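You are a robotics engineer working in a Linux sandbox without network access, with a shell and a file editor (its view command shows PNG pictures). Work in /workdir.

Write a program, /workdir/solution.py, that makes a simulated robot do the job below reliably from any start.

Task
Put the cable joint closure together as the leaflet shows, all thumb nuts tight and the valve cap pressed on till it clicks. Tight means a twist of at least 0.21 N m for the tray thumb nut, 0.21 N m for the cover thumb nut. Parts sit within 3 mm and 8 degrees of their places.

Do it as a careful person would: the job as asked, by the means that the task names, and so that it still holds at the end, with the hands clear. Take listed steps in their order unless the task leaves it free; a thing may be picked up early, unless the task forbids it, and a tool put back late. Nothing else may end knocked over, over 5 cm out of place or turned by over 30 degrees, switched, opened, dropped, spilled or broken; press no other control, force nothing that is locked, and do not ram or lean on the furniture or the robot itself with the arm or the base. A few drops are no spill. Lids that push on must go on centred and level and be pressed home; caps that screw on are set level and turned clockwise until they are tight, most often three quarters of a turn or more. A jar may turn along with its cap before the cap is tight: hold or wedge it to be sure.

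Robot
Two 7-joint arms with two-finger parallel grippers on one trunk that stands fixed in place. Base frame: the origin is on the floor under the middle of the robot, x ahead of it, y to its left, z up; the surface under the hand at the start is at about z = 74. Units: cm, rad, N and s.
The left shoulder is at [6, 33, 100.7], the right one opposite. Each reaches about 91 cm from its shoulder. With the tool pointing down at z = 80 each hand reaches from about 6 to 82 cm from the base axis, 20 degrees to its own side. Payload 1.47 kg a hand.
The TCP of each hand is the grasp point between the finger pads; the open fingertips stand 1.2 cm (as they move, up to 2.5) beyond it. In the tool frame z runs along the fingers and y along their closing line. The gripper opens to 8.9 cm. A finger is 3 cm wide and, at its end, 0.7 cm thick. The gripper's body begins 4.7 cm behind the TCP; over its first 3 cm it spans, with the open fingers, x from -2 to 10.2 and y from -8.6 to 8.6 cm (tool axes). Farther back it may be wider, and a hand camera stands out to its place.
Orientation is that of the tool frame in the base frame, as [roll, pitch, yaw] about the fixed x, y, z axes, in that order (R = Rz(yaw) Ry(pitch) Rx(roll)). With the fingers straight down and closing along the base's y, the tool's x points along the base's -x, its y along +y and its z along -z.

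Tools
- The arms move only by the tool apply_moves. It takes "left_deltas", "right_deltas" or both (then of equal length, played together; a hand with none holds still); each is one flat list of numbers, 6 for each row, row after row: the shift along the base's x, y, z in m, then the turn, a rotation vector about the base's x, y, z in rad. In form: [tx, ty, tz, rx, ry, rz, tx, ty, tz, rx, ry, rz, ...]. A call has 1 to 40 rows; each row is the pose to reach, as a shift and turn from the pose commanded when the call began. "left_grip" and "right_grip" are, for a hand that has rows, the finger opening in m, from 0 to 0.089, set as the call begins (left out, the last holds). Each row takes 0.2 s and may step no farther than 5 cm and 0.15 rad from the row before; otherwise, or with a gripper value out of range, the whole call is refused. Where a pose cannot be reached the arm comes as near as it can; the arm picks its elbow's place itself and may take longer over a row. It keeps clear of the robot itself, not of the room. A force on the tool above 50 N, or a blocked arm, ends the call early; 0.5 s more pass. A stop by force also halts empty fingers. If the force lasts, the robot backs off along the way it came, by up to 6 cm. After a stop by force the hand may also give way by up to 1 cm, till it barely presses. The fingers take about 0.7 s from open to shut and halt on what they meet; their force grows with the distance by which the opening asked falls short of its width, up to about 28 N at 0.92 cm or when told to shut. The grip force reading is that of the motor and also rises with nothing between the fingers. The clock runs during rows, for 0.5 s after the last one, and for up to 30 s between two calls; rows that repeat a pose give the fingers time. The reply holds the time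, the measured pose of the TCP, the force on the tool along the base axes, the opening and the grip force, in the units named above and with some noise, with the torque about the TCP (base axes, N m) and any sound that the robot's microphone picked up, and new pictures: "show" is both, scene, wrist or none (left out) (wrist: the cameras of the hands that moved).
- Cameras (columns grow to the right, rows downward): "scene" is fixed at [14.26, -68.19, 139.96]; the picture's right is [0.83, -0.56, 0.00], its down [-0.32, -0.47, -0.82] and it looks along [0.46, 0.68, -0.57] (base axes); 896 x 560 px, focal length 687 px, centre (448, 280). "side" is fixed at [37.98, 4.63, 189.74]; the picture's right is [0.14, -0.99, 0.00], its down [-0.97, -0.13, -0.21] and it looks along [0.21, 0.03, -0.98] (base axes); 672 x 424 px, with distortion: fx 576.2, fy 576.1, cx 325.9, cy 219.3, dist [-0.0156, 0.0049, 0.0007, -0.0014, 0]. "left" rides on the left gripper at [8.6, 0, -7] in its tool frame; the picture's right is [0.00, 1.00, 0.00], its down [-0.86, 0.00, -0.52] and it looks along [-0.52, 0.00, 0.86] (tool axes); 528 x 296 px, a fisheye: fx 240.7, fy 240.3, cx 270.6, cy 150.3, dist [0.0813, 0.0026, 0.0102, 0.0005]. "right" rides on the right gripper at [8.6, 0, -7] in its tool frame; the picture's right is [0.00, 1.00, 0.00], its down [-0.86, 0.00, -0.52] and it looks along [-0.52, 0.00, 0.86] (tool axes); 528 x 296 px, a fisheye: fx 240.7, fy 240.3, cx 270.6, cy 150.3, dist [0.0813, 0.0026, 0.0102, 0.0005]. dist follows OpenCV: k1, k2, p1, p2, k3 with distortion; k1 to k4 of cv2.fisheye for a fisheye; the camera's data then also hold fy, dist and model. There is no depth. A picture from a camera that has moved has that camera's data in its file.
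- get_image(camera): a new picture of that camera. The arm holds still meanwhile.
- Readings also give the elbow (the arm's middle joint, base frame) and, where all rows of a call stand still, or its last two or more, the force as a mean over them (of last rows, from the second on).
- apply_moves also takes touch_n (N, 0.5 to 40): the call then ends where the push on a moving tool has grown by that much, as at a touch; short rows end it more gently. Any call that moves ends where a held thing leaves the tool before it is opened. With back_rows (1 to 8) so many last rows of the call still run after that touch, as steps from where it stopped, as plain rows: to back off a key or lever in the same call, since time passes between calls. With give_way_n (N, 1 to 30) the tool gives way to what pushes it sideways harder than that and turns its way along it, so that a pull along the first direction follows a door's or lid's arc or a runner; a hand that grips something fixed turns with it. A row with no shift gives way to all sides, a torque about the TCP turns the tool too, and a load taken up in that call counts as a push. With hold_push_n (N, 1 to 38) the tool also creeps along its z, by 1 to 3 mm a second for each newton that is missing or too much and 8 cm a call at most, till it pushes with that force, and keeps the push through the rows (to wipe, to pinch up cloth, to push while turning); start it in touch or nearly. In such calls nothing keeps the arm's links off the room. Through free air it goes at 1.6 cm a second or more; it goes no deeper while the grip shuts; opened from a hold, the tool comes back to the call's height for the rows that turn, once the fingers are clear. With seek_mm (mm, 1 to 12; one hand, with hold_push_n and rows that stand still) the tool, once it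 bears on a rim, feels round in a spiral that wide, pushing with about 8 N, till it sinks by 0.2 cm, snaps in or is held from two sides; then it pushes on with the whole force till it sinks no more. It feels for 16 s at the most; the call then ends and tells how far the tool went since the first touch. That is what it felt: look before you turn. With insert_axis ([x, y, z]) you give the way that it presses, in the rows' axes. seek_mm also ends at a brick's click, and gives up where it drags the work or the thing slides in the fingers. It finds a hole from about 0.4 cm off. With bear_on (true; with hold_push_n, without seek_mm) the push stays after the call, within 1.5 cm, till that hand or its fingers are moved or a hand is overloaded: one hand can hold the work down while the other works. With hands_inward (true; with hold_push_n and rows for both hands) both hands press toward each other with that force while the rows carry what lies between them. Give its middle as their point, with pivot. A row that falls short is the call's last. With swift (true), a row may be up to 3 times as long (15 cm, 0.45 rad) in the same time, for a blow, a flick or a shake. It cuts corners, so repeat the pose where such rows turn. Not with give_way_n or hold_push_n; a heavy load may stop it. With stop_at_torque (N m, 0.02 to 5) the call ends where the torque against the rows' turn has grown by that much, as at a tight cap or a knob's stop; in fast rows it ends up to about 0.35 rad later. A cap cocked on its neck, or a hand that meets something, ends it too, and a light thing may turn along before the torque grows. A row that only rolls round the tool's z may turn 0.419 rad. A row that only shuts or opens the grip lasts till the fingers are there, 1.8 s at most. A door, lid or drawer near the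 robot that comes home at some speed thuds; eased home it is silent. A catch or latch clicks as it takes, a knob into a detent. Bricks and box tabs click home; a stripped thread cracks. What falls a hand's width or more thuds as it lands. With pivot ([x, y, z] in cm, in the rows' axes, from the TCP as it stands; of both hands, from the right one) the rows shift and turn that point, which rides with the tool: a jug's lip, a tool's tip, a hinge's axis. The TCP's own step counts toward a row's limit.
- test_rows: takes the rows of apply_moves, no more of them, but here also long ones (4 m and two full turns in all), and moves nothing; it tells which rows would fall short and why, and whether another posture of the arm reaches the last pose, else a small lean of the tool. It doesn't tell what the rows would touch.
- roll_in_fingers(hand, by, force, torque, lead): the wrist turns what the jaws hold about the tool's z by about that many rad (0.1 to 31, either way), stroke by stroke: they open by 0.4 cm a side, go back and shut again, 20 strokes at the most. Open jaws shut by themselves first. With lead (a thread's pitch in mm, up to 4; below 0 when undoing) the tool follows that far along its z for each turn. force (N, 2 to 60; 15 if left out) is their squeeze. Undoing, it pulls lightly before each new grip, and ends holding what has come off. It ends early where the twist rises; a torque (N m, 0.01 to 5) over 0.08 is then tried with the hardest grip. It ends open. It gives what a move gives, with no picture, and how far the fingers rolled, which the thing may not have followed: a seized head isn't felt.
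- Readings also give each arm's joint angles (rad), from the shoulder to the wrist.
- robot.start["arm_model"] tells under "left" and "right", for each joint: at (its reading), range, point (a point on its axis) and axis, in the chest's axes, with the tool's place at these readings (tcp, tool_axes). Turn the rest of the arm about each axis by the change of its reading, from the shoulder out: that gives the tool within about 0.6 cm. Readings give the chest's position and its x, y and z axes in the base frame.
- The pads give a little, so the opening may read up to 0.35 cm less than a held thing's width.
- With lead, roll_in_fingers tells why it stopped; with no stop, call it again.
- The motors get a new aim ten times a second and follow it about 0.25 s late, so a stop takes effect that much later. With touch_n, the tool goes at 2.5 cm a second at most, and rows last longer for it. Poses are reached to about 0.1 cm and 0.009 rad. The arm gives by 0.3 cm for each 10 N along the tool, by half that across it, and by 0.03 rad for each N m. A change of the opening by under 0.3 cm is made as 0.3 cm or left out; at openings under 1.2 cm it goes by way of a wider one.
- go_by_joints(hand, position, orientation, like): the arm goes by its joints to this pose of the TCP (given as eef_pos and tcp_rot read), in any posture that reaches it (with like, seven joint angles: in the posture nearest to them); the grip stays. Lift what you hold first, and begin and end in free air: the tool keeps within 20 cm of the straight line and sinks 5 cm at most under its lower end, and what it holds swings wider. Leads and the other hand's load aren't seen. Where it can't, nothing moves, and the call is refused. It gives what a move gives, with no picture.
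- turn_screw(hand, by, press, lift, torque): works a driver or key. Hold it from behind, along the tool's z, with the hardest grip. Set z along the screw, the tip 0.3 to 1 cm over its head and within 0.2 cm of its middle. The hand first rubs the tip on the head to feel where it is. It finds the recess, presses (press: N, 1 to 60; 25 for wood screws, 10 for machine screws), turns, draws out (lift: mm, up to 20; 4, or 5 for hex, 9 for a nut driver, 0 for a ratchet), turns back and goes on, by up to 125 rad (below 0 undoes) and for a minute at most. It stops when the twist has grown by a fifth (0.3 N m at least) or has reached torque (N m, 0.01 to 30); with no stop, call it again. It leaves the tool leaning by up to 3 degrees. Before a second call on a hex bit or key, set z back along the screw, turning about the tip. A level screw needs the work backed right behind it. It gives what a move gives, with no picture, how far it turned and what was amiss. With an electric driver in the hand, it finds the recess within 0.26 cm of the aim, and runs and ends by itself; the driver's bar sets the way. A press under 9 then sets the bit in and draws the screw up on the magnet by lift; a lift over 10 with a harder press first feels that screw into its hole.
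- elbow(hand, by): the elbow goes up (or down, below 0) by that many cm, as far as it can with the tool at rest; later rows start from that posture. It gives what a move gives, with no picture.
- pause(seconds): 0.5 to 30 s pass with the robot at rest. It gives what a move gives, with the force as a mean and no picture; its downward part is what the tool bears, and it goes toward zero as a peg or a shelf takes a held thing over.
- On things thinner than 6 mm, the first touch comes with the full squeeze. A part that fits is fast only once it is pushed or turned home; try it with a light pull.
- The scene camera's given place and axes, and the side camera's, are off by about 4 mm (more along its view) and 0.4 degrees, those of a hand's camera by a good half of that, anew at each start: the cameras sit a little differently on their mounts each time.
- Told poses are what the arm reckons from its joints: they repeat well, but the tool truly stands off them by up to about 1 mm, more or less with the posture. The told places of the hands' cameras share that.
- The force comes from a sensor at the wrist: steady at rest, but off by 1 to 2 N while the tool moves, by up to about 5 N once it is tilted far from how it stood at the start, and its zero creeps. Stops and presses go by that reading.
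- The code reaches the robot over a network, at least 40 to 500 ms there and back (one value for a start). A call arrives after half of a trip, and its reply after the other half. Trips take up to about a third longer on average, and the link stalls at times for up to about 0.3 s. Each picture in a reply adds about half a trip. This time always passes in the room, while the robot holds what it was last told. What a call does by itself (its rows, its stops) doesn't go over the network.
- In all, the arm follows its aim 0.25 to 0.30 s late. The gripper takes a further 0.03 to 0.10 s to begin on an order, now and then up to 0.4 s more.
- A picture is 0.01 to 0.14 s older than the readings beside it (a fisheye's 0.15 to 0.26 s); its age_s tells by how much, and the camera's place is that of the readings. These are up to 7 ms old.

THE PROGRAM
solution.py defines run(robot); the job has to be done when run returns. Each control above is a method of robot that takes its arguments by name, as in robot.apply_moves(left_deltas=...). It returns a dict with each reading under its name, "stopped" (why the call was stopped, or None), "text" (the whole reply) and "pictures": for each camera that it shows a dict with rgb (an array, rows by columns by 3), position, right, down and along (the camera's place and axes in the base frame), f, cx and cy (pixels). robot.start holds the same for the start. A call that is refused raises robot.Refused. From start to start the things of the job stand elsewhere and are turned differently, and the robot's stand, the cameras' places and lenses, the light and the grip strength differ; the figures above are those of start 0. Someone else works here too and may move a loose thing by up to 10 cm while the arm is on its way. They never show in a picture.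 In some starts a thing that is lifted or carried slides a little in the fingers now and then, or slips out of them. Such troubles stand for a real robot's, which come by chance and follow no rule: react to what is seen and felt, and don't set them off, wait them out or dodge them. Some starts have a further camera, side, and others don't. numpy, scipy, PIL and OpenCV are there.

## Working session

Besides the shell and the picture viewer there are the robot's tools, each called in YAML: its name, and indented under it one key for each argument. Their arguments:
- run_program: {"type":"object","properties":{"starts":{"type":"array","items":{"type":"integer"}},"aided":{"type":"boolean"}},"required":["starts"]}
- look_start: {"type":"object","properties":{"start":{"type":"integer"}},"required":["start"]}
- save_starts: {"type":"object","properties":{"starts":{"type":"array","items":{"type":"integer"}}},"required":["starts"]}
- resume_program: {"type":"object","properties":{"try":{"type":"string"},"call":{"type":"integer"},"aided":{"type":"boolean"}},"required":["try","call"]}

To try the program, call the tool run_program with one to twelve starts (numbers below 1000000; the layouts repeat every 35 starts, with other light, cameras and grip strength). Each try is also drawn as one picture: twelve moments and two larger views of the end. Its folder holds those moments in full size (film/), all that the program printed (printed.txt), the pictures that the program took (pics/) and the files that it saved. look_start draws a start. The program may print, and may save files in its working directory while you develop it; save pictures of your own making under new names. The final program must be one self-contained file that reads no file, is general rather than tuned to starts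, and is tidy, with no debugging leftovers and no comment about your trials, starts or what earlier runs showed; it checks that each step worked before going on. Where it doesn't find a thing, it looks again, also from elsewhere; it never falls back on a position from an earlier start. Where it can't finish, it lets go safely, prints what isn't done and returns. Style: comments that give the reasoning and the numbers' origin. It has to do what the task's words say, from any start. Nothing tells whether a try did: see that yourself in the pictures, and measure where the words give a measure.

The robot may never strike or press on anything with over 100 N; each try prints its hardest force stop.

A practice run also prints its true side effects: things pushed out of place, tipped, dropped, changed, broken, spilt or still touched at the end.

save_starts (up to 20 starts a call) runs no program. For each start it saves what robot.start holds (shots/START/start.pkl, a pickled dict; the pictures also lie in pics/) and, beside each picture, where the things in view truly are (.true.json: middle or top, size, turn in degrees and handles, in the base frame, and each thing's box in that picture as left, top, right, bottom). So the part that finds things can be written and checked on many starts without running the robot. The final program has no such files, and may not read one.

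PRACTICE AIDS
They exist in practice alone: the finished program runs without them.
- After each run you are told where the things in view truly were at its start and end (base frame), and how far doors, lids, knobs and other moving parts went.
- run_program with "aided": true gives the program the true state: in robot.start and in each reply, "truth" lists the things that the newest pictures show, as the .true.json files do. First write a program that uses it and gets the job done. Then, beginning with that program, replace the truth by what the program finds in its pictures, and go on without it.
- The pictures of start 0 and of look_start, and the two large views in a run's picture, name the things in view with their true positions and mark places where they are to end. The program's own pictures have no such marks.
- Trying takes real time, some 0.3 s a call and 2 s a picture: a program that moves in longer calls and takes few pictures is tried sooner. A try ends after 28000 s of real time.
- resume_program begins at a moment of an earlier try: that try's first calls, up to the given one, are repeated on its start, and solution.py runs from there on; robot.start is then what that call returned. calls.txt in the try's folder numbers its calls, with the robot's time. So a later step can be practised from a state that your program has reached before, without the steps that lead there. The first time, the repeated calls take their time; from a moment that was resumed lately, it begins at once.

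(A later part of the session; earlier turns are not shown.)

```bash
cd /workdir; cat src/f_arm.py src/g_plan.py; cat sm.py tr.sh build.py
```

```text
# ------------------------------------------------------------------------------------------------
# Arms
# ------------------------------------------------------------------------------------------------

DOWN = frame(turn=(np.pi, 0, 0))    # fingers down, camera on the +x side
WRIST_RANGE = 2.7                   # the last joint stops at 3.05 rad either way
MAX_LEAN = 1.1                      # leaning farther brings the hand's body down on the bench
WIDE_OPEN = 8.9


class Setback(Exception):
    """Something went wrong that another attempt may mend."""


class Slipped(Setback):
    """The part is no longer between the fingers."""

    def __init__(self):
        super().__init__("it slipped out of the fingers")


def lean_and_yaw(tool):
    """A tool pose as a yaw of the downward tool, then a lean about a level axis."""
    lean = unit(np.array([tool[1, 2], -tool[0, 2], 0])) * (np.pi - tilt(tool))
    upright = frame(turn=-lean) @ tool
    return lean, np.arctan2(upright[1, 0], upright[0, 0])


class Arm:
    """One arm: its latest readings, what it can reach, and straight moves between poses."""

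    def __init__(self, robot, hand):
        self.robot, self.hand = robot, hand
        chest = frame(robot.start["chest position"])
        chest[:3, :3] = np.array(robot.start["chest axes"]).T
        self.shoulder = carry(chest, robot.start["arm_model"][hand]["point"][0])
        self.side = np.sign(self.shoulder[1])
        self.read(robot.start)
        self.aim = self.pose    # the commanded pose, from which all rows count
        self.camera = Camera(robot.start["pictures"][hand], self.pose)
        self.holding = False

    def read(self, reply):
        value = {key[len(self.hand) + 1:]: reply[key] for key in reply if key.startswith(self.hand)}
        self.pose = frame(value["eef_pos"], Rotation.from_euler("xyz", value["tcp_rot"]).as_rotvec())
        self.opening = value["width"]
        self.force = np.array(value["contact_force"])
        self.torque = np.array(value["wrist_torque"])
        self.joints = np.array(value["joint angles"])
        # How far the wrist is wound anticlockwise from having the camera away from the shoulder.
        self.wound = self.joints[6] * self.side
        return reply

    def view(self, reply):
        return View(reply["pictures"][self.hand]["rgb"], self.camera, self.pose, self.opening)

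    def bearing(self, tool):
        x, y = tool[:2, 3] - self.shoulder[:2]
        return np.arctan2(y, x)

    def slack(self, tool):
        """How much farther the arm could stretch.

        From the arm model: the wrist lies 24.7 cm behind the TCP and 7.6 cm off the tool's axis,
        and gets 64.9 cm from the shoulder; the last half centimetre is left unused.
        """
        x, y, z = carry(inverse(tool), self.shoulder)
        return 64.4 - np.hypot(z + 24.7, np.hypot(x, y) - 7.6)

    def strain(self, tool):
        """A cost for holding the tool so: 0 is easy, inf impossible."""
        lean, yaw = lean_and_yaw(tool)
        lean, wound, slack = np.linalg.norm(lean), abs(wrap(yaw - self.bearing(tool))), self.slack(tool)
        if slack < 0 or lean > MAX_LEAN or wound > WRIST_RANGE:
            return np.inf
        across = max(0, -self.side * self.bearing(tool) - 0.6)
        return 2 * lean + 0.02 * wound ** 4 + 0.5 * np.exp(-slack / 2) + across

    def within_reach(self, tool):
        """The pose, leaned outward as far as it takes to get there."""
        axis = np.array([np.sin(self.bearing(tool)), -np.cos(self.bearing(tool)), 0])
        while self.slack(tool) < 0 and tilt(tool) > np.pi - MAX_LEAN:
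            tool = nudged(tool, turn=0.02 * axis)
        return tool

    def path(self, waypoints, step, turn_step):
        """Row poses along straight lines; the wrist turns the way that avoids its end stop."""
        here, rows = self.aim, []
        lean, yaw = lean_and_yaw(here)
        unwrapped = self.bearing(here) + self.wound
        yaw = unwrapped + wrap(yaw - unwrapped)
        for there in waypoints:
            new_lean, new_yaw = lean_and_yaw(there)
            nearest = yaw if abs(wrap(new_yaw - yaw)) < 0.3 else self.bearing(there)
            new_yaw = nearest + wrap(new_yaw - nearest)
            shift = there[:3, 3] - here[:3, 3]
            turn = abs(new_yaw - yaw) + np.linalg.norm(new_lean - lean)
            count = max(1, int(np.ceil(max(np.linalg.norm(shift) / step, turn / turn_step))))
            for t in np.arange(1, count + 1) / count:
                rows.append(frame(here[:3, 3] + t * shift, lean + t * (new_lean - lean))
                            @ flat(yaw=yaw + t * (new_yaw - yaw)) @ DOWN)
            here, lean, yaw = there, new_lean, new_yaw
        return rows

    def play(self, rows, opening=None, anchored=False, **options):
        """Send row poses, 40 to a call, and keep track of the commanded pose.

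        No reply tells that pose, so after a stop or a push it is taken from the measured one,
        and put right by later moves unless the hand is then anchored to something fixed.
        """
        if opening is not None:
            options[self.hand + "_grip"] = float(np.clip(opening, 0, WIDE_OPEN)) / 100
        for first in range(0, len(rows), 40):
            some = rows[first:first + 40]
            deltas = [np.r_[(row[:3, 3] - self.aim[:3, 3]) / 100, turn_between(self.aim, row)]
                      for row in some]
            options[self.hand + "_deltas"] = np.concatenate(deltas).tolist()
            reply = self.read(self.robot.apply_moves(**options))
            if reply["stopped"] or "hold_push_n" in options:
                self.aim = self.pose
                if "left the tool" in (reply["stopped"] or ""):
                    raise Slipped
                break
            miss, twist = self.pose[:3, 3] - some[-1][:3, 3], turn_between(some[-1], self.pose)
            error = max(np.linalg.norm(miss), 10 * np.linalg.norm(twist))
            # A miss of under 1.5 mm is mostly the arm's own play; a larger one is in the count.
            trust = 0 if anchored else 0.3 if error < 0.15 else 1
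            self.aim = nudged(some[-1], trust * miss, trust * twist)
            if error > 2.5:     # a hard push leaves up to 1.6 cm in the count
                raise Setback("the %s arm fell short" % self.hand)
        return reply

    def move(self, *waypoints, step=4.5, **options):
        """Go through the waypoints in rows just inside the limits of 5 cm and 0.15 rad."""
        return self.play(self.path(waypoints, step, 0.3 if "swift" in options else 0.14), **options)

    def feel(self, goal, force=4.0, step=0.45):
        """Move gently toward a pose; returns how far short of it the tool met something."""
        stopped = self.move(goal, step=step, touch_n=force)["stopped"]
        return np.linalg.norm(self.pose[:3, 3] - goal[:3, 3]) if stopped else 0.0

    def grip(self, opening):
        return self.move(self.aim, opening=opening)

    def look(self, *waypoints, **options):
        """Move, then take a picture.  Two still rows cover the picture's age and the arm's lag."""
        reply = self.move(*waypoints, waypoints[-1], waypoints[-1], show="wrist", **options)
        if reply["stopped"]:
            raise Setback("the %s hand met something" % self.hand)
        return self.view(reply)

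    def screw(self, angle, shift=(0, 0, 0), step=0.41, **options):
        """Turn clockwise about the tool's axis; the first, still row lets the fingers finish."""
        shares = np.linspace(0, 1, int(np.ceil(abs(angle) / step)) + 1)
        rows = [nudged(self.aim @ flat(yaw=t * angle), t * np.array(shift)) for t in shares]
        return self.play(rows, **options)

    def straighten(self):
        """Bring the elbow back up.  Left to itself it drifts aside until a joint meets its stop."""
        if max(abs(self.joints[[2, 4]])) > 1.8:
            self.unfold()
        elif abs(np.sin(self.joints[1]) * np.sin(self.joints[2])) > 0.3:
            self.read(self.robot.elbow(hand=self.hand, by=30))
            self.aim = self.pose

    def unfold(self):
        """Rise well clear of everything, then go by joints to the plain, elbow-up posture."""
        bearing, height = self.bearing(self.pose), TABLE + 26
        with suppress(Setback):
            self.move(self.within_reach(raised(self.aim, height - self.aim[2, 3])))
        place = self.shoulder[:2] + 48 * np.array([np.cos(bearing), np.sin(bearing)])
        self.read(self.robot.go_by_joints(
            hand=self.hand, position=[*place, height], orientation=[np.pi, 0, bearing],
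            like=[-self.side * bearing, 0, 0, 1.6, 0, 1.5, 0]))
        self.aim = self.pose


# ------------------------------------------------------------------------------------------------
# Choosing grasps
# ------------------------------------------------------------------------------------------------

CRUISE = TABLE + 15.0   # TCP height at which any held part clears the studs, and a nut the valve
TIP_MARGIN = 0.12       # fingertips stay this far above the bench
ROOMY, SNUG = 0.7, 0.3  # air between each finger and the part, before and after holding it


@dataclass
class Plan:
    """How one arm takes a part, and where to."""
    arm: Arm
    grasp: np.ndarray       # the tool's pose in the part's frame
    width: float
    air: float = ROOMY
    goal: np.ndarray = None     # the part's pose at the end
    fits: bool = False          # whether that is its seat, or only a better place to take it from


def hand_points(opening):
    """Points all over the hand and its camera's bracket, in the tool's frame."""
    points = []
    for low, high in [*gripper_shape(opening).boxes, np.array([(2, -3, -13), (11.5, 3, -5.2)])]:
        counts = np.ceil((high - low) / (0.6 if (high - low).max() < 4 else 1.3)).astype(int) + 1
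        block = grid(*map(np.linspace, low, high, counts))
        points.append(block[((block == low) | (block == high)).any(1)])
    return np.vstack(points)


def crowding(tool, opening, blockers):
    """A cost for how close the hand comes to other things, there and on the last 2 cm in."""
    points = hand_points(opening)
    if carry(tool, points[points[:, 2] < -4.6])[:, 2].min() < TABLE + 0.5:
        return np.inf
    room = clearance(carry(tool, np.vstack([points, points - (0, 0, 2)])), blockers)
    return max(0, 1.2 - room) ** 2 + (8 - 20 * room) * (room < 0)


def grasps(kind, pose):
    """Ways to hold a part that lies so: (grasp, width, cost, whether it can be fitted like that)."""
    if kind.shape.is_round:
        grips = [(yaw, kind.grips[0][1]) for yaw in np.arange(12) * np.pi / 12]
    else:
        grips = kind.grips
    # A tray that lies far off can be taken by its near end.
    offsets = (0, -2.5, 2.5, -5, 5) if 6 < kind.shape.high[0] < 8 else (0,)
    for (yaw, width), flip, offset, lean in itertools.product(
            grips, (0, np.pi), offsets, np.arange(-12, 12) * np.pi / 12):
        grasp = flat(offset, 0, kind.tip + kind.bite, yaw + flip) @ frame(turn=(0, lean, 0)) @ DOWN
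        tool = pose @ grasp
        if tilt(tool) < np.pi - MAX_LEAN:
            continue
        # A leaning finger reaches lowest with one corner, so that corner is brought to the part.
        tool = tool @ frame((tool[2, 0], 0, kind.bite - finger_length(width)))
        corners = grid(both(1.5), both(width / 2 + 1), [finger_length(width)])
        tool = raised(tool, max(0, TABLE + TIP_MARGIN - carry(tool, corners)[:, 2].min()))
        fits = width == kind.grips[0][1] and abs(lean) < (0.01 if kind.twist else 0.3)
        grasp = inverse(pose) @ tool
        if fits:
            grasp = raised(grasp, max(0, kind.tip - carry(grasp, corners)[:, 2].min()))
        yield grasp, width, 0.02 * offset ** 2 + 0.5 * (width != kind.grips[0][1]), fits


def likenesses(kind, pose):
    """All poses in which the part sits the same as in this one."""
    count = 12 if kind.shape.is_round else 2
    return [pose @ flat(yaw=2 * np.pi * step / count) for step in range(count)]


def cheapest(options, pose, blockers):
    """Cost and plan of the best of the (cost so far, plan) options, once crowding is counted."""
    best, taking = (np.inf, None), {}
    for cost, plan in sorted(options, key=lambda option: option[0]):
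        if cost >= best[0]:
            break
        if id(plan.grasp) not in taking:
            taking[id(plan.grasp)] = min(
                (crowding(pose @ plan.grasp, plan.width + 2 * air, blockers) + 0.7 * (air == SNUG), air)
                for air in (ROOMY, SNUG))
        extra, plan.air = taking[id(plan.grasp)]
        if cost + extra < best[0]:
            cost += extra + crowding(plan.goal @ plan.grasp, plan.width + 2 * SNUG, blockers)
            best = min(best, (cost, plan), key=lambda option: option[0])
    return best


def fitting_options(arms, kind, pose, seat):
    """Ways to take a part from where it lies straight to its seat."""
    for grasp, width, cost, fits in grasps(kind, pose):
        for arm in arms if fits else ():
            taking = cost + arm.strain(pose @ grasp)
            for goal in likenesses(kind, seat) if np.isfinite(taking) else ():
                start, end = (wrap(lean_and_yaw(tool)[1] - arm.bearing(tool))
                              for tool in (pose @ grasp, goal @ grasp))
                # A nut needs room for a long first stroke, to catch the thread.
                if not kind.twist or end > 1.0:
                    yield (taking + arm.strain(goal @ grasp) + 0.05 * abs(end - start),
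                           Plan(arm, grasp, width, goal=goal, fits=True))


def stood_at(spot, yaw, way_up, kind, grasp, width):
    """A held part's pose when it, or else a fingertip, comes down on the bench; and its drop."""
    pose = nudged(way_up, np.r_[spot, 0] - way_up[:3, 3], (0, 0, yaw))
    corners = carry(pose @ grasp, grid(both(1.5), [0], [finger_length(width)]))
    bottom = underside(kind.shape, pose)
    drop = max(0, bottom - corners[:, 2].min() + TIP_MARGIN / 2)
    return raised(pose, TABLE - bottom + drop), drop


def staging_options(arms, kind, pose, seat, spot):
    """Ways to stand a part on a free spot from which it can be fitted.

    One that is upside down takes two such moves: the first lays it on its side.
    """
    yaws = np.arange(12) * np.pi / 6
    onward = [min([10] + [cost for cost, _ in fitting_options(arms, kind, flat(*spot, TABLE, yaw), seat)])
              for yaw in yaws[:1 if kind.shape.is_round else 6]]
    for grasp, width, cost, _ in grasps(kind, pose):
        for arm, quarters in itertools.product(arms, (0, -1, 1) if tilt(pose) > 2 else (0,)):
            taking = cost + arm.strain(pose @ grasp) + 3 * abs(quarters)
            way_up = frame(turn=grasp[:3, 1] * quarters * np.pi / 2)
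            for index, yaw in enumerate(yaws if np.isfinite(taking) else ()):
                goal, drop = stood_at(spot, yaw, way_up, kind, grasp, width)
                yield (taking + arm.strain(goal @ grasp) + 3 * drop + onward[index % len(onward)],
                       Plan(arm, grasp, width, goal=goal))


import sys,re
# one line per pick-and-place
for r in sys.argv[1:]:
    print('==',r); cur=''; n=0
    for l in open(f'/workdir/runs/{r}/trace.txt'):
        l=l.rstrip()
        m=re.match(r'(\d+) t=([\d.]+)',l)
        if m:
            n=m.group(1)
            if 'elbow' in l: cur+=' E'
            if 'go_by' in l: cur+=' UNFOLD'
            if '!!' in l:
                t=l.split('!!')[1]
                if 'heard' in t: cur+=' ['+re.search('heard: [a-z ,]*',t).group(0)+']'
                if 'left the tool' in t: cur+=' [SLIP]'
                elif 'stopped' in t and 'touch' not in t and 'torque' not in t and 'sank' not in t: cur+=' ['+t[:90]+']'
            continue
        if l.startswith('REFUSED'): cur+=' '+l[:200]
        if not l.startswith('# '): continue
        w=l[2:]; nums=lambda s:[float(x) for x in re.findall(r'-?\d+\.?\d*(?:e-?\d+)?',s)]
        if w.startswith('PLAN'):
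            print(cur); m=re.match(r'PLAN (.*?) ([\d.]+) (\w)\w+ (\w)\w+ ([\d.]+) <.*?> <.*? t([\d.]+)>',w)
            cur=f'{n} {m[1][:12]} c{float(m[2]):.1f}{m[3].upper()}'+('' if m[4]=='T' else ' STAGE')+(f' lean{180-float(m[6]):.0f}' if float(m[6])<178 else '')+(' snug' if m[5]<'0.5' else '')
        elif w.startswith('track'):
            v=nums(w)
            if v[0]<0.62 or max(map(abs,v[-3:]))>0.3: cur+=f' trk({w.split()[1]} {v[0]:.2f} d{max(map(abs,v[-3:])):.2f})'
        elif w.startswith('inhand'): v=nums(w); cur+=' in(%.2f|%.2f %.2f r%.2f|%.2f %.2f %.2f)'%(v[0],v[1],v[3],v[4],*v[5:8])
        elif w.startswith('stud'): v=nums(w); cur+=' stud(%.2f %.2f %.2f)'%(v[0],v[1],v[3])
        elif w.startswith('touch'): cur+=' T%.2f'%nums(w)[2]
        elif w.startswith('seek'): cur+=' SEEK(%.2f %.2f %.2f)'%tuple(nums(w)[:3])
        elif w.startswith('pressed'): v=nums(w); cur+=' P%.2f@%.0f'%(v[2],v[5])
        elif w.startswith('seated'): v=nums(w); cur+=' S(%.2f xy%.2f z%.2f)'%(v[0],(v[1]**2+v[2]**2)**.5,v[3])
        elif w.startswith(('SETBACK','found','twist','END','recheck')): cur+=' {'+w[:150]+'}'
    print(cur)
#!/bin/bash
# tr.sh RUN FROM TO : calls and notes
awk -v a=$2 -v b=$3 '/^[0-9]+ t=/{n=$1} n>=a&&n<=b' /workdir/runs/$1/trace.txt | grep -v '   cand' | sed -e 's/swift=True //' -e 's/stopped in row/row/' | tr '\n' '\r' | sed 's/\r    pic \([0-9]*\) [a-z]*/ P\1/g' | tr '\r' '\n' | cut -c1-${4:-230}
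import glob,sys,re
src=''.join(open(f).read() for f in sorted(glob.glob('/workdir/src/*.py')))
if sys.argv[1:]==['final']:
    src=''.join(l for l in src.splitlines(True) if not l.lstrip().startswith('note('))
else:
    src+='\n'+''.join(open('/workdir/dev/'+f).read()+'\n' for f in ['note.py','spy.py']+sys.argv[1:])
compile(src,'solution.py','exec')
open('/workdir/solution.py','w').write(src)
```

```bash
cd /workdir; python3 sm.py 011_start140 011_start141 011_start142 011_start143
```

```text
== 011_start140
 E E E E
38 blanking sea c0.5L E E in(0.10|-0.10 0.14 r-0.02|0.53 0.58 0.61) T-0.00 P-0.03@25 S(0.78 xy0.04 z0.06)
52 cable seal c0.3L in(0.03|0.05 0.01 r0.01|0.65 0.65 0.66) T0.11 P0.04@25 S(0.72 xy0.03 z0.03)
63 cable seal c1.3L in(0.10|0.11 0.04 r0.02|0.61 0.67 0.69) T0.10 P0.04@25 S(0.75 xy0.01 z-0.01)
74 blanking sea c0.6R in(0.04|-0.19 0.14 r-0.03|0.58 0.58 0.64) T-0.02 P-0.05@25 S(0.79 xy0.06 z-0.15)
86 cartridge c0.5L E in(0.08|0.05 0.11 r0.03|0.34 0.42 0.44) T0.02 P0.01@9 S(0.64 xy0.03 z0.08)
99 earth link c1.5R in(0.07|-0.06 0.08 r-0.06|0.58 0.64 0.64) T0.45 P0.44@10 S(0.72 xy0.01 z-0.06) {SETBACK earth link it is not home yet}
111 earth link c3.3L snug E {SETBACK earth link the fingers did not close on it} {found again earth link <58.93,3.11,74.89 y89.9 t1.3>}
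120 earth link c4.5R snug trk(earth 0.57 d0.09) P0.11@11 S(0.60 xy0.03 z0.15)
128 blue tray c1.4R in(-0.04|0.15 -0.27 r0.02|0.78 0.80 0.64) T-0.04 P-0.04@6 S(0.80 xy0.03 z-0.12)
139 orange tray c1.0R E in(0.02|0.06 -0.07 r0.00|0.68 0.69 0.72) T0.02 P0.03@5 S(0.86 xy0.06 z-0.09)
151 green tray c1.0R in(-0.11|-0.13 0.20 r-0.05|0.42 0.45 0.76) T0.61 P0.53@6 S(0.86 xy0.06 z-0.12) {SETBACK green tray it is not home yet}
162 green tray c1.3L trk(green 0.84 d0.54) {SETBACK green tray the fingers did not close on it} {found again green tray <58.80,13.03,77.26 y90.8 t0.2>}
170 green tray c2.0L P0.06@5 S(0.84 xy0.08 z0.02)
177 brown tray c0.9L trk(brown 0.21 d0.17) {SETBACK brown tray it is not where it was} E {found again brown tray <57.61,-5.19,74.00 y0.3 t0.0>}
184 brown tray c7.4R STAGE lean60 in(0.04|0.04 -0.01 r0.01|0.78 0.80 0.85)
193 brown tray c0.9R UNFOLD in(0.02|0.18 -0.33 r0.04|0.64 0.64 0.48) T0.06 P0.04@5 S(0.83 xy0.07 z-0.16)
206 tray lid c2.2R lean15 in(-0.03|-0.01 0.01 r-0.01|0.85 0.88 0.89) T0.00 P0.01@7 S(0.85 xy0.06 z0.03)
217 tray thumb n c3.9L STAGE lean15 trk(tray 0.39 d0.09) {SETBACK tray thumb nut it is not where it was} E E {found again tray thumb nut <84.20,36.49,74.00 y0.1 t0.0>}
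241 tray thumb n c3.8L STAGE lean15 E E trk(tray 0.46 d0.37) trk(tray 0.61 d0.06) in(0.03|0.01 0.03 r0.00|0.65 0.67 0.68)
253 tray thumb n c0.7L in(-0.02|-0.08 0.06 r-0.00|0.62 0.62 0.62) T0.60 {twist [0.14,0.12,0.2,0.17,0.17,0.25,0.31,0.36]} S(0.80 xy0.01 z-0.05)
287 cover c0.1L in(-0.16|-0.15 -0.03 r-0.00|0.50 0.53 0.55) T-0.04 P-0.05@2 S(0.69 xy0.06 z-0.07)
299 cover thumb  c0.6L in(-0.03|0.05 -0.01 r0.07|0.56 0.58 0.64) stud(-0.02 0.03 0.52) T0.94 SEEK(-0.62 0.02 0.55) in(0.17|-0.23 0.19 r-0.24|0.31 0.40 0.52) trk(cover 0.21 d0.13) [SLIP] {SETBACK cover thumb nut it slipped out of the fingers} E E E E {SETBACK cover thumb nut it is nowhere to be seen} E E E E E {SETBACK cover thumb nut it is nowhere to be seen} E E E E E E {SETBACK cover thumb nut it is nowhere to be seen} E E E E E E {SETBACK cover thumb nut it is nowhere to be seen} E E E E E {SETBACK cover thumb nut it is nowhere to be seen} E E {found again cover thumb nut <62.13,32.66,76.49 y107.3 t92.7>}
446 cover thumb  c25.8L STAGE lean33 trk(cover 0.00 d0.00) {SETBACK cover thumb nut it is not where it was} {found again cover thumb nut <49.00,29.60,88.07 y30.5 t65.2>}
450 cover thumb  c4.8L STAGE lean62 trk(cover 0.79 d0.37) trk(cover 0.68 d0.37) trk(cover 0.75 d0.56) {SETBACK cover thumb nut it is stuck}
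458 cover thumb  c4.8L STAGE lean62 {SETBACK cover thumb nut it is stuck}
466 cover thumb  c4.8L STAGE lean62 {SETBACK cover thumb nut it is stuck} E {END 1280.200 1147.196}
== 011_start141
 E E E E
38 blanking sea c0.3R E in(0.03|-0.17 0.12 r-0.02|0.55 0.55 0.59) T2.73 P-0.11@23 S(0.75 xy0.04 z0.01)
50 cable seal c0.4R in(0.00|-0.02 0.01 r-0.00|0.63 0.63 0.67) T0.10 P0.04@26 S(0.68 xy0.03 z-0.09)
61 cable seal c2.4R snug in(-0.00|-0.04 0.08 r0.01|0.64 0.64 0.67) T0.05 P-0.02@25 S(0.67 xy0.08 z0.03)
72 blanking sea c1.3R lean15 in(0.03|-0.13 0.09 r-0.02|0.47 0.47 0.53) T0.06 P-0.01@25 S(0.79 xy0.04 z-0.03)
83 cartridge c0.4R trk(cartridge 0.61 d0.06) in(0.02|0.07 -0.05 r0.01|0.44 0.45 0.45) T0.07 P0.07@9 S(0.61 xy0.03 z0.08)
94 earth link c2.3R in(-0.03|-0.13 -0.03 r-0.04|0.61 0.60 0.57) T0.07 P0.06@10 S(0.65 xy0.01 z-0.03)
105 blue tray c1.1R in(-0.05|-0.05 -0.00 r-0.00|0.63 0.74 0.79) T-0.02 P-0.03@6 S(0.86 xy0.10 z-0.06)
116 orange tray c0.7R E in(0.02|0.04 -0.04 r0.00|0.80 0.82 0.88) T-0.07 P-0.08@5 S(0.88 xy0.03 z-0.02)
128 green tray c0.7R in(0.04|0.18 -0.40 r0.05|0.67 0.73 0.58) T-0.01 P-0.02@5 S(0.89 xy0.02 z-0.04)
139 brown tray c0.7R in(0.01|0.18 -0.43 r0.05|0.66 0.66 0.54) T-0.02 P-0.03@6 S(0.84 xy0.10 z-0.11)
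150 tray lid c1.0R in(0.01|-0.00 0.04 r-0.00|0.85 0.84 0.90) T0.01 P-0.02@7 S(0.80 xy0.04 z0.09)
161 tray thumb n c0.7L in(0.00|0.10 -0.04 r0.06|0.61 0.61 0.72) T0.61 {twist [0.09,0.1,0.11,0.15,0.13,0.09,0.12,0.22,0.25,0.26,0.31,0.31]} S(0.82 xy0.01 z-0.02)
200 cover c0.1L in(-0.07|-0.06 0.01 r-0.00|0.47 0.49 0.54) T-0.02 P-0.01@5 S(0.74 xy0.10 z0.00)
212 cover thumb  c0.6L in(-0.01|0.07 -0.03 r0.05|0.64 0.64 0.70) stud(-0.02 0.05 0.48) T0.85 SEEK(-0.06 0.05 0.57) {twist [0.08,0.09,0.13,0.18,0.18,0.23,0.32,0.36]} S(0.82 xy0.03 z0.13)
247 cover thumb  c0.9R in(0.03|-0.04 0.08 r0.01|0.58 0.60 0.63) stud(-0.07 0.01 0.54) T0.59 {twist [0.15,0.23,0.16,0.08,0.22,0.22,0.26,0.24,0.28,0.04,0.45]} S(0.76 xy0.06 z0.14)
285 cover thumb  c0.8L in(-0.01|0.07 -0.03 r0.06|0.59 0.59 0.67) stud(-0.03 0.10 0.50) T0.99 SEEK(-0.17 0.06 0.61) {twist [0.19,0.11,0.18,0.24,0.35,0.28]} S(0.83 xy0.03 z0.17)
319 cover thumb  c0.7L in(0.03|0.12 -0.04 r0.04|0.55 0.59 0.65) stud(-0.08 0.09 0.40) T0.93 SEEK(-0.35 0.18 0.55) in(-0.14|0.12 0.01 r0.21|0.21 0.34 0.65) trk(cover 0.73 d1.40) stud(-0.07 0.09 0.54) T1.09 SEEK(-0.33 0.02 0.61) {SETBACK cover thumb nut it did not go in} in(-0.26|-0.36 -0.10 r-0.32|0.25 0.25 0.28) {SETBACK cover thumb nut something lies where it was to be stood} in(0.09|0.01 -0.01 r-0.06|0.18 0.27 0.30) {SETBACK cover thumb nut something lies where it was to be stood} in(-0.07|-0.06 -0.03 r-0.01|0.21 0.23 0.21) {SETBACK cover thumb nut something lies where it was to be stood} in(-0.17|0.55 0.02 r0.44|0.13 0.21 0.46) {SETBACK cover thumb nut something lies where it was to be stood} in(0.18|0.36 0.06 r0.16|0.18 0.17 0.25) {SETBACK cover thumb nut something lies where it was to be stood} in(-0.12|0.10 -0.02 r0.14|0.22 0.27 0.35) {SETBACK cover thumb nut something lies where it was to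 be stood} in(-0.03|0.50 0.16 r0.39|0.16 0.16 0.27) {SETBACK cover thumb nut something lies where it was to be stood} in(0.09|0.22 0.17 r0.14|0.16 0.18 0.16) {SETBACK cover thumb nut something lies where it was to be stood} in(0.07|0.29 0.09 r0.22|0.16 0.17 0.15) {SETBACK cover thumb nut something lies where it was to be stood} in(0.59|0.25 0.31 r-0.04|0.13 0.24 0.29) {SETBACK cover thumb nut something lies where it was to be stood} [SLIP] UNFOLD {SETBACK cover thumb nut the left arm fell short} UNFOLD {END 927.600 1085.961}
== 011_start142
 E E
19 blanking sea c0.4L in(-0.03|-0.27 0.18 r-0.02|0.52 0.54 0.65) T0.04 P-0.51@22 S(0.76 xy0.06 z0.06)
30 cable seal c0.3L in(0.04|-0.10 0.08 r-0.02|0.69 0.70 0.72) T0.02 P-0.57@23 S(0.70 xy0.06 z-0.04)
41 cable seal c0.5R in(-0.00|0.06 -0.01 r0.01|0.66 0.66 0.69) T0.02 P-0.66@22 S(0.68 xy0.07 z0.04)
53 blanking sea c1.4L in(0.02|-0.19 0.15 r-0.02|0.51 0.51 0.57) T0.02 P-0.45@23 S(0.78 xy0.02 z-0.09)
65 cartridge c0.4R in(0.00|0.04 -0.01 r0.01|0.51 0.51 0.53) T0.07 P0.05@9 S(0.62 xy0.04 z0.05)
77 earth link c1.4R in(-0.06|-0.10 -0.06 r-0.03|0.56 0.60 0.57) T0.10 P0.07@12 S(0.64 xy0.02 z-0.04)
88 blue tray c1.1R in(0.00|0.12 -0.30 r0.04|0.79 0.79 0.57) T-0.01 P-0.01@6 S(0.88 xy0.10 z-0.11)
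99 orange tray c0.7R in(0.09|0.10 -0.05 r-0.00|0.60 0.77 0.86) T-0.06 P-0.07@6 S(0.87 xy0.05 z-0.08)
110 green tray c0.8R in(-0.01|0.03 -0.08 r0.02|0.67 0.68 0.71) T-0.00 P-0.00@6 S(0.87 xy0.11 z-0.05)
121 brown tray c0.8R in(-0.06|0.03 -0.07 r0.00|0.49 0.53 0.66) T0.02 P0.01@5 S(0.80 xy0.07 z-0.06)
132 tray lid c1.4R in(0.02|0.03 0.01 r-0.01|0.78 0.79 0.89) T-0.01 P-0.03@5 S(0.85 xy0.06 z0.06)
143 tray thumb n c0.8R in(-0.03|0.03 -0.03 r0.03|0.67 0.70 0.74) T0.53 {twist [-0.03,0.12,0.14,0.12,0.18,0.23,0.23,0.26,0.31,0.28]} S(0.80 xy0.02 z-0.06)
179 cover c0.1L in(-0.04|-0.04 0.03 r0.00|0.50 0.51 0.56) T0.07 P0.06@6 S(0.73 xy0.06 z0.03)
192 cover thumb  c0.7L in(-0.05|0.03 -0.03 r0.06|0.53 0.61 0.70) stud(-0.00 -0.01 0.48) T0.64 {twist [0.03,0.12,0.18,0.28,0.24,0.27,0.39]} S(0.73 xy0.02 z-0.00)
225 cover thumb  c0.7R [SLIP] {SETBACK cover thumb nut it slipped out of the fingers} E E E E E {found again cover thumb nut <42.49,-8.68,74.00 y0.0 t0.0>}
258 cover thumb  c0.9R E in(-0.03|0.04 -0.04 r0.04|0.59 0.59 0.62) stud(-0.06 -0.03 0.58) T0.51 {twist [0.08,0.18,0.19,0.25,0.29,0.3]} S(0.79 xy0.02 z0.07)
291 cover thumb  c1.0R E in(-0.33|-0.19 -0.16 r-0.02|0.04 0.57 0.66) {SETBACK cover thumb nut it has slid in the fingers} in(-0.01|0.14 -0.11 r0.08|0.62 0.61 0.69)
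302 cover thumb  c0.6R in(-0.05|-0.04 0.00 r0.01|0.58 0.63 0.63) stud(-0.03 -0.03 0.59) T0.57 {twist [0.0,0.04,0.05,0.12,0.13,0.14,0.18,0.24,0.25,0.31,0.29]} S(0.83 xy0.05 z-0.01)
339 cover thumb  c1.3R in(-0.22|-0.01 -0.20 r0.06|0.10 0.57 0.64) stud(-0.01 0.01 0.61) T0.37 {twist [0.11,0.12,0.1,0.14,0.21,0.17,0.21,0.25,0.41,0.36]} S(0.81 xy0.02 z0.11)
375 valve cap c1.0R E in(-0.00|0.03 -0.02 r0.01|0.27 0.27 0.28) T0.14 [heard: snap] P-0.44@27 S(0.66 xy0.02 z0.01) {END 1067.200 1158.118}
== 011_start143
 E E
19 blanking sea c0.3L in(-0.03|-0.21 0.13 r-0.01|0.57 0.59 0.71) T0.02 P-0.34@24 S(0.78 xy0.06 z0.01)
30 cable seal c0.2L in(-0.01|-0.03 0.00 r-0.01|0.58 0.59 0.71) T0.02 P-0.34@24 S(0.73 xy0.05 z-0.05)
41 cable seal c0.3L in(0.02|-0.04 -0.06 r-0.03|0.53 0.53 0.71) T0.04 P-0.29@24 S(0.74 xy0.02 z-0.01)
52 blanking sea c68.9R STAGE lean45 snug [ stops so far: 1, the hardest at 50 N / stopped in row 4 (right hand): the force on the to] {SETBACK blanking seal the right hand met something} E {found again blanking seal <86.25,-19.77,74.00 y165.0 t0.0>}
59 blanking sea c69.0R STAGE lean45 snug {SETBACK blanking seal the fingers did not close on it} {found again blanking seal <86.27,-19.82,74.00 y164.7 t0.0>}
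66 blanking sea c71.9R STAGE lean45 snug {SETBACK blanking seal the fingers did not close on it} {found again blanking seal <86.25,-19.76,74.00 y-15.5 t0.0>}
73 blanking sea c76.3R STAGE lean45 snug {SETBACK blanking seal the fingers did not close on it} {found again blanking seal <86.27,-19.79,74.00 y-15.2 t0.0>}
80 blanking sea c78.1R STAGE lean45 snug {SETBACK blanking seal the fingers did not close on it} {found again blanking seal <86.25,-19.79,74.00 y-15.1 t0.0>}
87 blanking sea c81.0R STAGE lean45 snug {SETBACK blanking seal the fingers did not close on it} {found again blanking seal <86.26,-19.78,74.00 y165.3 t0.0>}
94 blanking sea c83.9R STAGE lean45 snug {SETBACK blanking seal the fingers did not close on it} {found again blanking seal <86.26,-19.81,74.00 y-15.2 t0.0>}
101 blanking sea c86.9R STAGE lean45 snug {SETBACK blanking seal the fingers did not close on it} {found again blanking seal <86.26,-19.79,74.00 y-15.0 t0.0>}
108 blanking sea c89.9R STAGE lean45 snug {SETBACK blanking seal the fingers did not close on it} {found again blanking seal <86.25,-19.78,74.00 y-14.5 t0.0>}
115 blanking sea c92.9R STAGE lean45 snug {SETBACK blanking seal the fingers did not close on it} {END 382.900 337.641}
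```

```bash
cd /workdir; ./tr.sh 011_start140 299 316 420; echo ------; ./tr.sh 011_start141 319 338 420
```

```text
299 t=812.5 left=5x[-0.03,0.02,7.0,0.0,0.0,-0.0] -> p=[58.67,12.9,89.47] F=[-0.2,0.3,-0.3] Tz=0.01 w=5.57 g=0.1 q=[0.2,0.4,0.2,1.8,-0.1,1.0,-1.1] P135
# seated cover 0.688 [0.023,0.051,-0.066] [-0.002,-0.003,-0.005]
# PLAN cover thumb nut 0.569 left True 0.700 <68.90,31.69,74.00 y0.1 t0.0> <68.90,31.69,76.93 y45.1 t180.0> <51.99,21.89,83.41 y46.0 t179.8>
300 t=818.1 left_grip=0.041 left=12x[10.23,18.79,-2.54,-0.01,0.01,2.34] -> p=[68.93,31.75,86.95] F=[0.0,0.3,-0.4] Tz=0.01 w=4.05 g=0.2 q=[0.2,0.6,-0.2,1.4,0.2,1.1,0.7] P136
# track cover thumb nut 0.829 <68.89,31.66,74.00 y0.1 t0.0> [-0.011,-0.028,0.0]
301 t=820.1 left=5x[-0.02,-0.05,-6.81,0.0,-0.0,0.0] -> p=[68.92,31.68,80.14] F=[0.1,0.0,-0.3] Tz=0.01 w=4.05 g=0.0 q=[0.2,0.7,-0.2,1.5,0.2,0.9,0.7] P137
# track cover thumb nut 0.782 <68.86,31.69,74.00 y0.1 t0.0> [-0.028,0.029,0.0]
# track cover thumb nut 0.844 <68.86,31.66,73.97 y0.1 t0.0> [-0.004,-0.028,-0.031]
302 t=822.9 touch_n=4 left=8x[-0.04,-0.01,-3.23,0.0,-0.0,0.0] -> p=[68.88,31.71,76.92] F=[-0.1,0.2,-0.2] Tz=0.0 w=4.05 g=0.1 q=[0.2,0.8,-0.2,1.5,0.2,0.9,0.7]
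303 t=824.4 left_grip=0.0 left=1x[0.0,0.0,0.0,0.0,-0.0,0.0] -> p=[68.87,31.71,76.93] F=[0.0,0.2,-0.2] Tz=0.0 w=2.79 g=28.2 q=[0.2,0.8,-0.2,1.5,0.2,0.9,0.7]
# gripped 0.090 [0.01,0.051,0.029]
304 t=825.8 left=3x[0.0,0.0,4.0,0.0,-0.0,-0.0] -> p=[68.84,31.66,80.87] F=[0.0,0.3,-0.7] Tz=0.0 w=2.79 g=27.9 q=[0.2,0.7,-0.2,1.5,0.2,0.9,0.7]
# load 0.700
305 t=828.5 left=9x[-16.84,-9.76,8.1,0.0,-0.0,0.01] -> p=[51.99,21.95,89.03] F=[0.1,0.0,-0.6] Tz=0.0 w=2.79 g=28.0 q=[0.4,0.1,-0.2,2.2,0.0,0.9,1.0] P138
# inhand cover thumb nut -0.029 [0.048,0.003,-0.013] 0.069 0.557 0.576 0.644
# track cover 0.758 <58.80,12.94,79.76 y-89.1 t0.2> [0.046,-0.067,-0.031]
# stud [-0.02,0.027,0.0] 0.515
306 t=830.1 left=3x[0.06,-0.03,-3.8,0.0,-0.0,-0.0] -> p=[52.14,21.88,85.22] F=[-0.1,0.1,-0.2] Tz=0.01 w=2.79 g=28.2 q=[0.4,0.2,-0.2,2.2,0.0,0.8,1.0]
307 t=831.8 touch_n=4.0 left=5x[-0.02,0.01,-2.1,0.0,-0.0,-0.0] -> p=[52.06,21.87,84.35] F=[-0.4,-0.2,-0.8] Tz=0.0 w=2.79 g=27.3 q=[0.4,0.2,-0.2,2.2,0.1,0.8,1.0] !! row 4 (left hand): touch
# touch cover thumb nut [-0.014,-0.036,0.936]
308 t=849.4 hold_push_n=6.0 seek_mm=3 left=1x[0.0,0.0,0.0,-0.0,0.0,-0.0] -> p=[51.45,21.93,83.96] F=[-0.8,-0.5,5.6] Tz=0.02 w=2.75 g=27.7 q=[0.4,0.2,-0.2,2.2,0.0,0.7,1.0] !! the left tool went since the first touch: [-0.59, 0.06, -0.05]
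# seek cover thumb nut [-0.624,0.024,0.546]
309 t=851.2 left=5x[0.64,-0.05,5.04,0.0,0.01,-0.01] -> p=[51.86,21.94,88.57] F=[-0.2,0.1,-9.5] Tz=-0.08 w=2.88 g=27.8 q=[0.4,0.1,-0.2,2.1,0.0,0.9,1.0] P139
# inhand cover thumb nut 0.172 [-0.225,-0.011,0.192] -0.242 0.306 0.402 0.524
# track cover 0.206 <58.67,13.02,79.76 y-89.1 t0.2> [-0.13,0.08,0.0]
310 t=853.4 left=9x[-6.15,19.05,11.72,0.17,-0.44,-0.79] -> p=[47.56,35.43,97.11] F=[0.6,0.1,-0.7] Tz=0.01 w=0.0 g=19.2 q=[0.3,-0.4,-0.4,2.5,-0.2,0.7,0.3] !! row 5 (left hand): the held thing left the tool P140
# SETBACK cover thumb nut it slipped out of the fingers
311 t=856.1 left_grip=0.089 left=6x[-0.31,-8.02,-6.82,0.1,-0.13,-0.22] -> p=[47.24,27.39,90.31] F=[0.4,0.0,-0.6] Tz=0.01 w=8.89 g=0.0 q=[0.3,-0.3,-0.2,2.7,-0.4,0.3,0.4] P141
312 t=858.5 left_grip=0.089 left=7x[-10.0,8.0,-0.01,-0.0,0.0,-0.0] -> p=[37.21,35.38,90.28] F=[0.6,0.1,-0.5] Tz=0.0 w=8.89 g=0.1 q=[0.1,-0.8,-0.4,3.0,-0.4,0.5,0.2] P142
313 t=860.9 left_grip=0.089 left=7x[10.01,8.01,0.0,-0.0,-0.0,0.0] -> p=[47.3,43.43,90.27] F=[0.5,0.1,-0.4] Tz=0.0 w=8.89 g=0.1 q=[0.4,-0.3,-0.7,2.7,-0.3,0.3,-0.1] P143
314 t=865.8 left_grip=0.089 left=7x[-9.55,8.58,1.01,-0.0,-0.0,0.0] -> p=[37.73,52.0,91.29] F=[0.6,0.1,-0.6] Tz=0.0 w=8.89 g=0.1 q=[0.1,-0.7,-0.8,2.8,-0.4,0.5,-0.3] P144
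315 t=867.5 elbow hand=left by=30 -> p=[37.72,51.98,91.28] F=[0.8,-0.2,-0.5] Tz=0.02 w=8.89 g=0.1 q=[-0.2,-0.5,-0.5,2.8,0.1,0.5,-0.7] !! left hand out of reach, approached as far as the arm can: row 1
316 t=869.9 left_grip=0.089 left=8x[21.99,0.01,0.01,0.0,-0.0,0.0] -> p=[59.7,51.94,91.32] F=[0.6,-0.1,-0.7] Tz=0.02 w=8.89 g=0.1 q=[0.2,0.2,-0.5,2.1,0.6,0.5,-0.8] P145
------
319 t=825.0 left=5x[-0.04,0.07,7.0,0.0,0.0,0.0] -> p=[49.01,-12.94,90.39] F=[-1.1,0.0,0.2] Tz=-0.01 w=3.33 g=0.0 q=[0.7,0.6,0.2,1.4,-0.1,1.1,0.4] P98
# track cover 0.781 <55.84,-4.27,79.73 y-90.9 t0.1> [-0.163,-0.045,-0.006]
# seated cover thumb nut 0.832 [-0.029,0.001,0.172] [-0.0,-0.001,0.0]
# PLAN cover thumb nut 0.742 left True 0.700 <58.18,14.34,74.00 y0.0 t0.0> <58.18,14.34,76.93 y75.0 t180.0> <62.58,4.63,83.36 y44.1 t179.9>
320 t=829.1 left_grip=0.041 left=11x[9.19,27.29,-3.47,0.0,0.01,1.82] -> p=[58.19,14.38,86.96] F=[-1.1,-0.3,0.3] Tz=0.0 w=4.12 g=0.0 q=[0.5,0.4,-0.2,1.8,0.1,0.9,1.6] P99
# track cover thumb nut 0.827 <58.15,14.23,74.00 y0.0 t0.0> [-0.034,-0.115,0.0]
321 t=831.0 left=5x[-0.04,-0.13,-6.81,-0.0,0.0,-0.0] -> p=[58.18,14.28,80.14] F=[-1.0,-0.1,0.5] Tz=-0.01 w=4.12 g=0.0 q=[0.5,0.5,-0.2,1.9,0.1,0.8,1.6] P100
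# track cover thumb nut 0.754 <58.18,14.26,74.00 y0.0 t0.0> [0.029,0.036,0.0]
# track cover thumb nut 0.820 <58.16,14.24,73.99 y0.0 t0.0> [-0.018,-0.027,-0.014]
322 t=833.6 touch_n=4 left=8x[0.0,-0.01,-3.22,-0.0,0.0,-0.0] -> p=[58.15,14.17,76.95] F=[-1.0,-0.5,0.6] Tz=0.0 w=4.12 g=0.2 q=[0.5,0.6,-0.2,1.9,0.1,0.7,1.6]
323 t=834.7 left_grip=0.0 left=1x[0.0,0.0,0.0,-0.0,0.0,-0.0] -> p=[58.13,14.18,76.91] F=[-1.1,-0.5,0.6] Tz=-0.01 w=2.71 g=27.8 q=[0.5,0.6,-0.2,1.9,0.1,0.7,1.6]
# gripped 0.010 [-0.029,-0.055,-0.007]
324 t=836.1 left=3x[-0.0,-0.0,4.0,-0.0,0.0,-0.0] -> p=[58.1,14.19,80.88] F=[-1.0,-0.6,0.3] Tz=-0.01 w=2.71 g=28.5 q=[0.5,0.5,-0.2,1.9,0.1,0.8,1.6]
# load -0.300
325 t=838.3 left=7x[4.4,-9.61,8.09,-0.0,0.0,-0.54] -> p=[62.53,4.55,88.98] F=[-1.1,-0.6,0.4] Tz=0.0 w=2.71 g=27.4 q=[0.5,0.6,-0.1,1.4,0.0,1.1,1.2] P101
# inhand cover thumb nut 0.033 [0.119,0.005,-0.041] 0.044 0.550 0.591 0.650
# track cover 0.754 <55.91,-4.24,79.79 y-90.9 t0.2> [0.074,0.023,0.06]
# stud [-0.08,0.089,0.0] 0.396
326 t=839.8 left=3x[-0.01,0.11,-3.8,-0.0,0.0,-0.0] -> p=[62.54,4.71,85.15] F=[-1.1,-0.4,0.4] Tz=0.01 w=2.71 g=28.1 q=[0.5,0.7,-0.1,1.4,0.1,1.0,1.2]
327 t=841.5 touch_n=4.0 left=5x[-0.0,-0.01,-2.09,-0.0,-0.0,-0.0] -> p=[62.55,4.69,84.32] F=[-1.3,-0.2,1.0] Tz=0.0 w=2.71 g=28.0 q=[0.5,0.7,-0.1,1.4,0.1,1.0,1.2] !! row 5 (left hand): touch
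# touch cover thumb nut [0.024,0.002,0.928]
328 t=859.1 hold_push_n=6.0 seek_mm=3 left=1x[0.0,0.0,0.0,0.0,-0.0,0.0] -> p=[62.18,4.87,83.94] F=[-6.4,1.2,6.5] Tz=0.01 w=2.71 g=28.3 q=[0.5,0.7,-0.1,1.5,0.1,1.0,1.2] !! the left tool went since the first touch: [-0.31, 0.17, -0.04]
# seek cover thumb nut [-0.346,0.182,0.548]
329 t=860.8 left=5x[0.43,-0.27,5.06,0.01,-0.0,-0.01] -> p=[62.7,4.6,88.69] F=[-1.0,-0.5,0.7] Tz=0.0 w=2.71 g=27.8 q=[0.5,0.6,-0.1,1.4,0.0,1.1,1.2] P102
# inhand cover thumb nut -0.144 [0.121,-0.005,0.005] 0.211 0.207 0.337 0.646
# track cover 0.726 <56.75,-2.84,79.76 y-91.6 t0.1> [0.84,1.4,-0.032]
# stud [-0.07,0.093,0.0] 0.537
330 t=862.4 left=3x[0.84,1.47,-3.53,-0.0,-0.0,-0.02] -> p=[63.54,6.06,85.2] F=[-1.0,-0.6,0.5] Tz=0.0 w=2.71 g=28.2 q=[0.5,0.7,-0.1,1.4,0.1,1.1,1.2]
331 t=863.9 touch_n=4.0 left=5x[-0.0,0.0,-2.11,0.0,-0.0,-0.0] -> p=[63.57,6.08,84.46] F=[-1.0,-0.6,1.2] Tz=-0.01 w=2.71 g=27.9 q=[0.5,0.7,-0.1,1.4,0.1,1.0,1.2] !! row 4 (left hand): touch
# touch cover thumb nut [0.033,0.006,1.095]
332 t=875.3 hold_push_n=6.0 seek_mm=3 left=1x[0.0,0.0,0.0,0.0,-0.0,-0.0] -> p=[63.21,6.09,83.98] F=[-1.2,-0.4,1.7] Tz=0.0 w=2.67 g=27.8 q=[0.5,0.7,-0.1,1.4,0.0,1.0,1.2] !! the left tool went since the first touch: [-0.34, 0.04, -0.48] / row 1 (left hand): it sank and bears again, or is held from two sides
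# seek cover thumb nut [-0.327,0.016,0.615]
# SETBACK cover thumb nut it did not go in
333 t=877.8 left=8x[-0.2,12.9,5.02,-0.0,0.0,-1.05] -> p=[63.09,18.92,89.07] F=[-0.3,0.0,-6.0] Tz=0.08 w=2.77 g=28.5 q=[0.2,0.5,0.1,1.6,-0.0,1.0,-0.0] P103
# inhand cover thumb nut -0.259 [-0.363,0.002,-0.104] -0.320 0.252 0.246 0.282
334 t=879.1 touch_n=4.0 left=28x[0.13,-0.02,-12.6,-0.0,-0.0,0.0] -> p=[63.11,18.92,89.04] F=[-0.5,-0.5,-6.6] Tz=0.07 w=2.77 g=27.7 q=[0.2,0.5,0.1,1.6,-0.0,1.0,-0.0] !! row 2 (left hand): touch
# SETBACK cover thumb nut something lies where it was to be stood
335 t=881.2 left=6x[-7.45,0.03,-0.04,-0.01,0.0,-0.0] -> p=[56.19,19.14,90.38] F=[0.3,2.0,10.5] Tz=0.32 w=2.77 g=28.2 q=[0.2,0.2,0.1,2.0,-0.0,0.9,0.0] P104
# inhand cover thumb nut 0.094 [0.009,0.012,-0.009] -0.055 0.181 0.274 0.301
336 t=882.5 touch_n=4.0 left=32x[-0.58,-0.18,-13.95,0.0,0.03,-0.02] -> p=[56.24,19.13,90.39] F=[-1.7,-0.8,-6.4] Tz=0.05 w=2.77 g=27.7 q=[0.2,0.2,0.1,2.0,-0.0,0.9,0.0] !! row 2 (left hand): touch
# SETBACK cover thumb nut something lies where it was to be stood
337 t=884.5 left=6x[-0.63,7.33,-1.39,0.0,0.02,-0.02] -> p=[56.1,26.03,90.35] F=[-0.2,-5.0,10.1] Tz=0.18 w=2.77 g=27.5 q=[0.1,0.2,0.0,2.0,-0.0,0.9,-0.2] P105
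# inhand cover thumb nut -0.068 [-0.063,0.0,-0.028] -0.008 0.211 0.225 0.215
338 t=885.9 touch_n=4.0 left=31x[-0.46,0.42,-13.92,0.01,0.02,0.0] -> p=[56.09,26.04,90.35] F=[-1.4,-0.4,-7.2] Tz=0.06 w=2.77 g=27.9 q=[0.1,0.2,0.0,2.0,-0.0,0.9,-0.1] !! row 2 (left hand): touch
# SETBACK cover thumb nut something lies where it was to be stood
```

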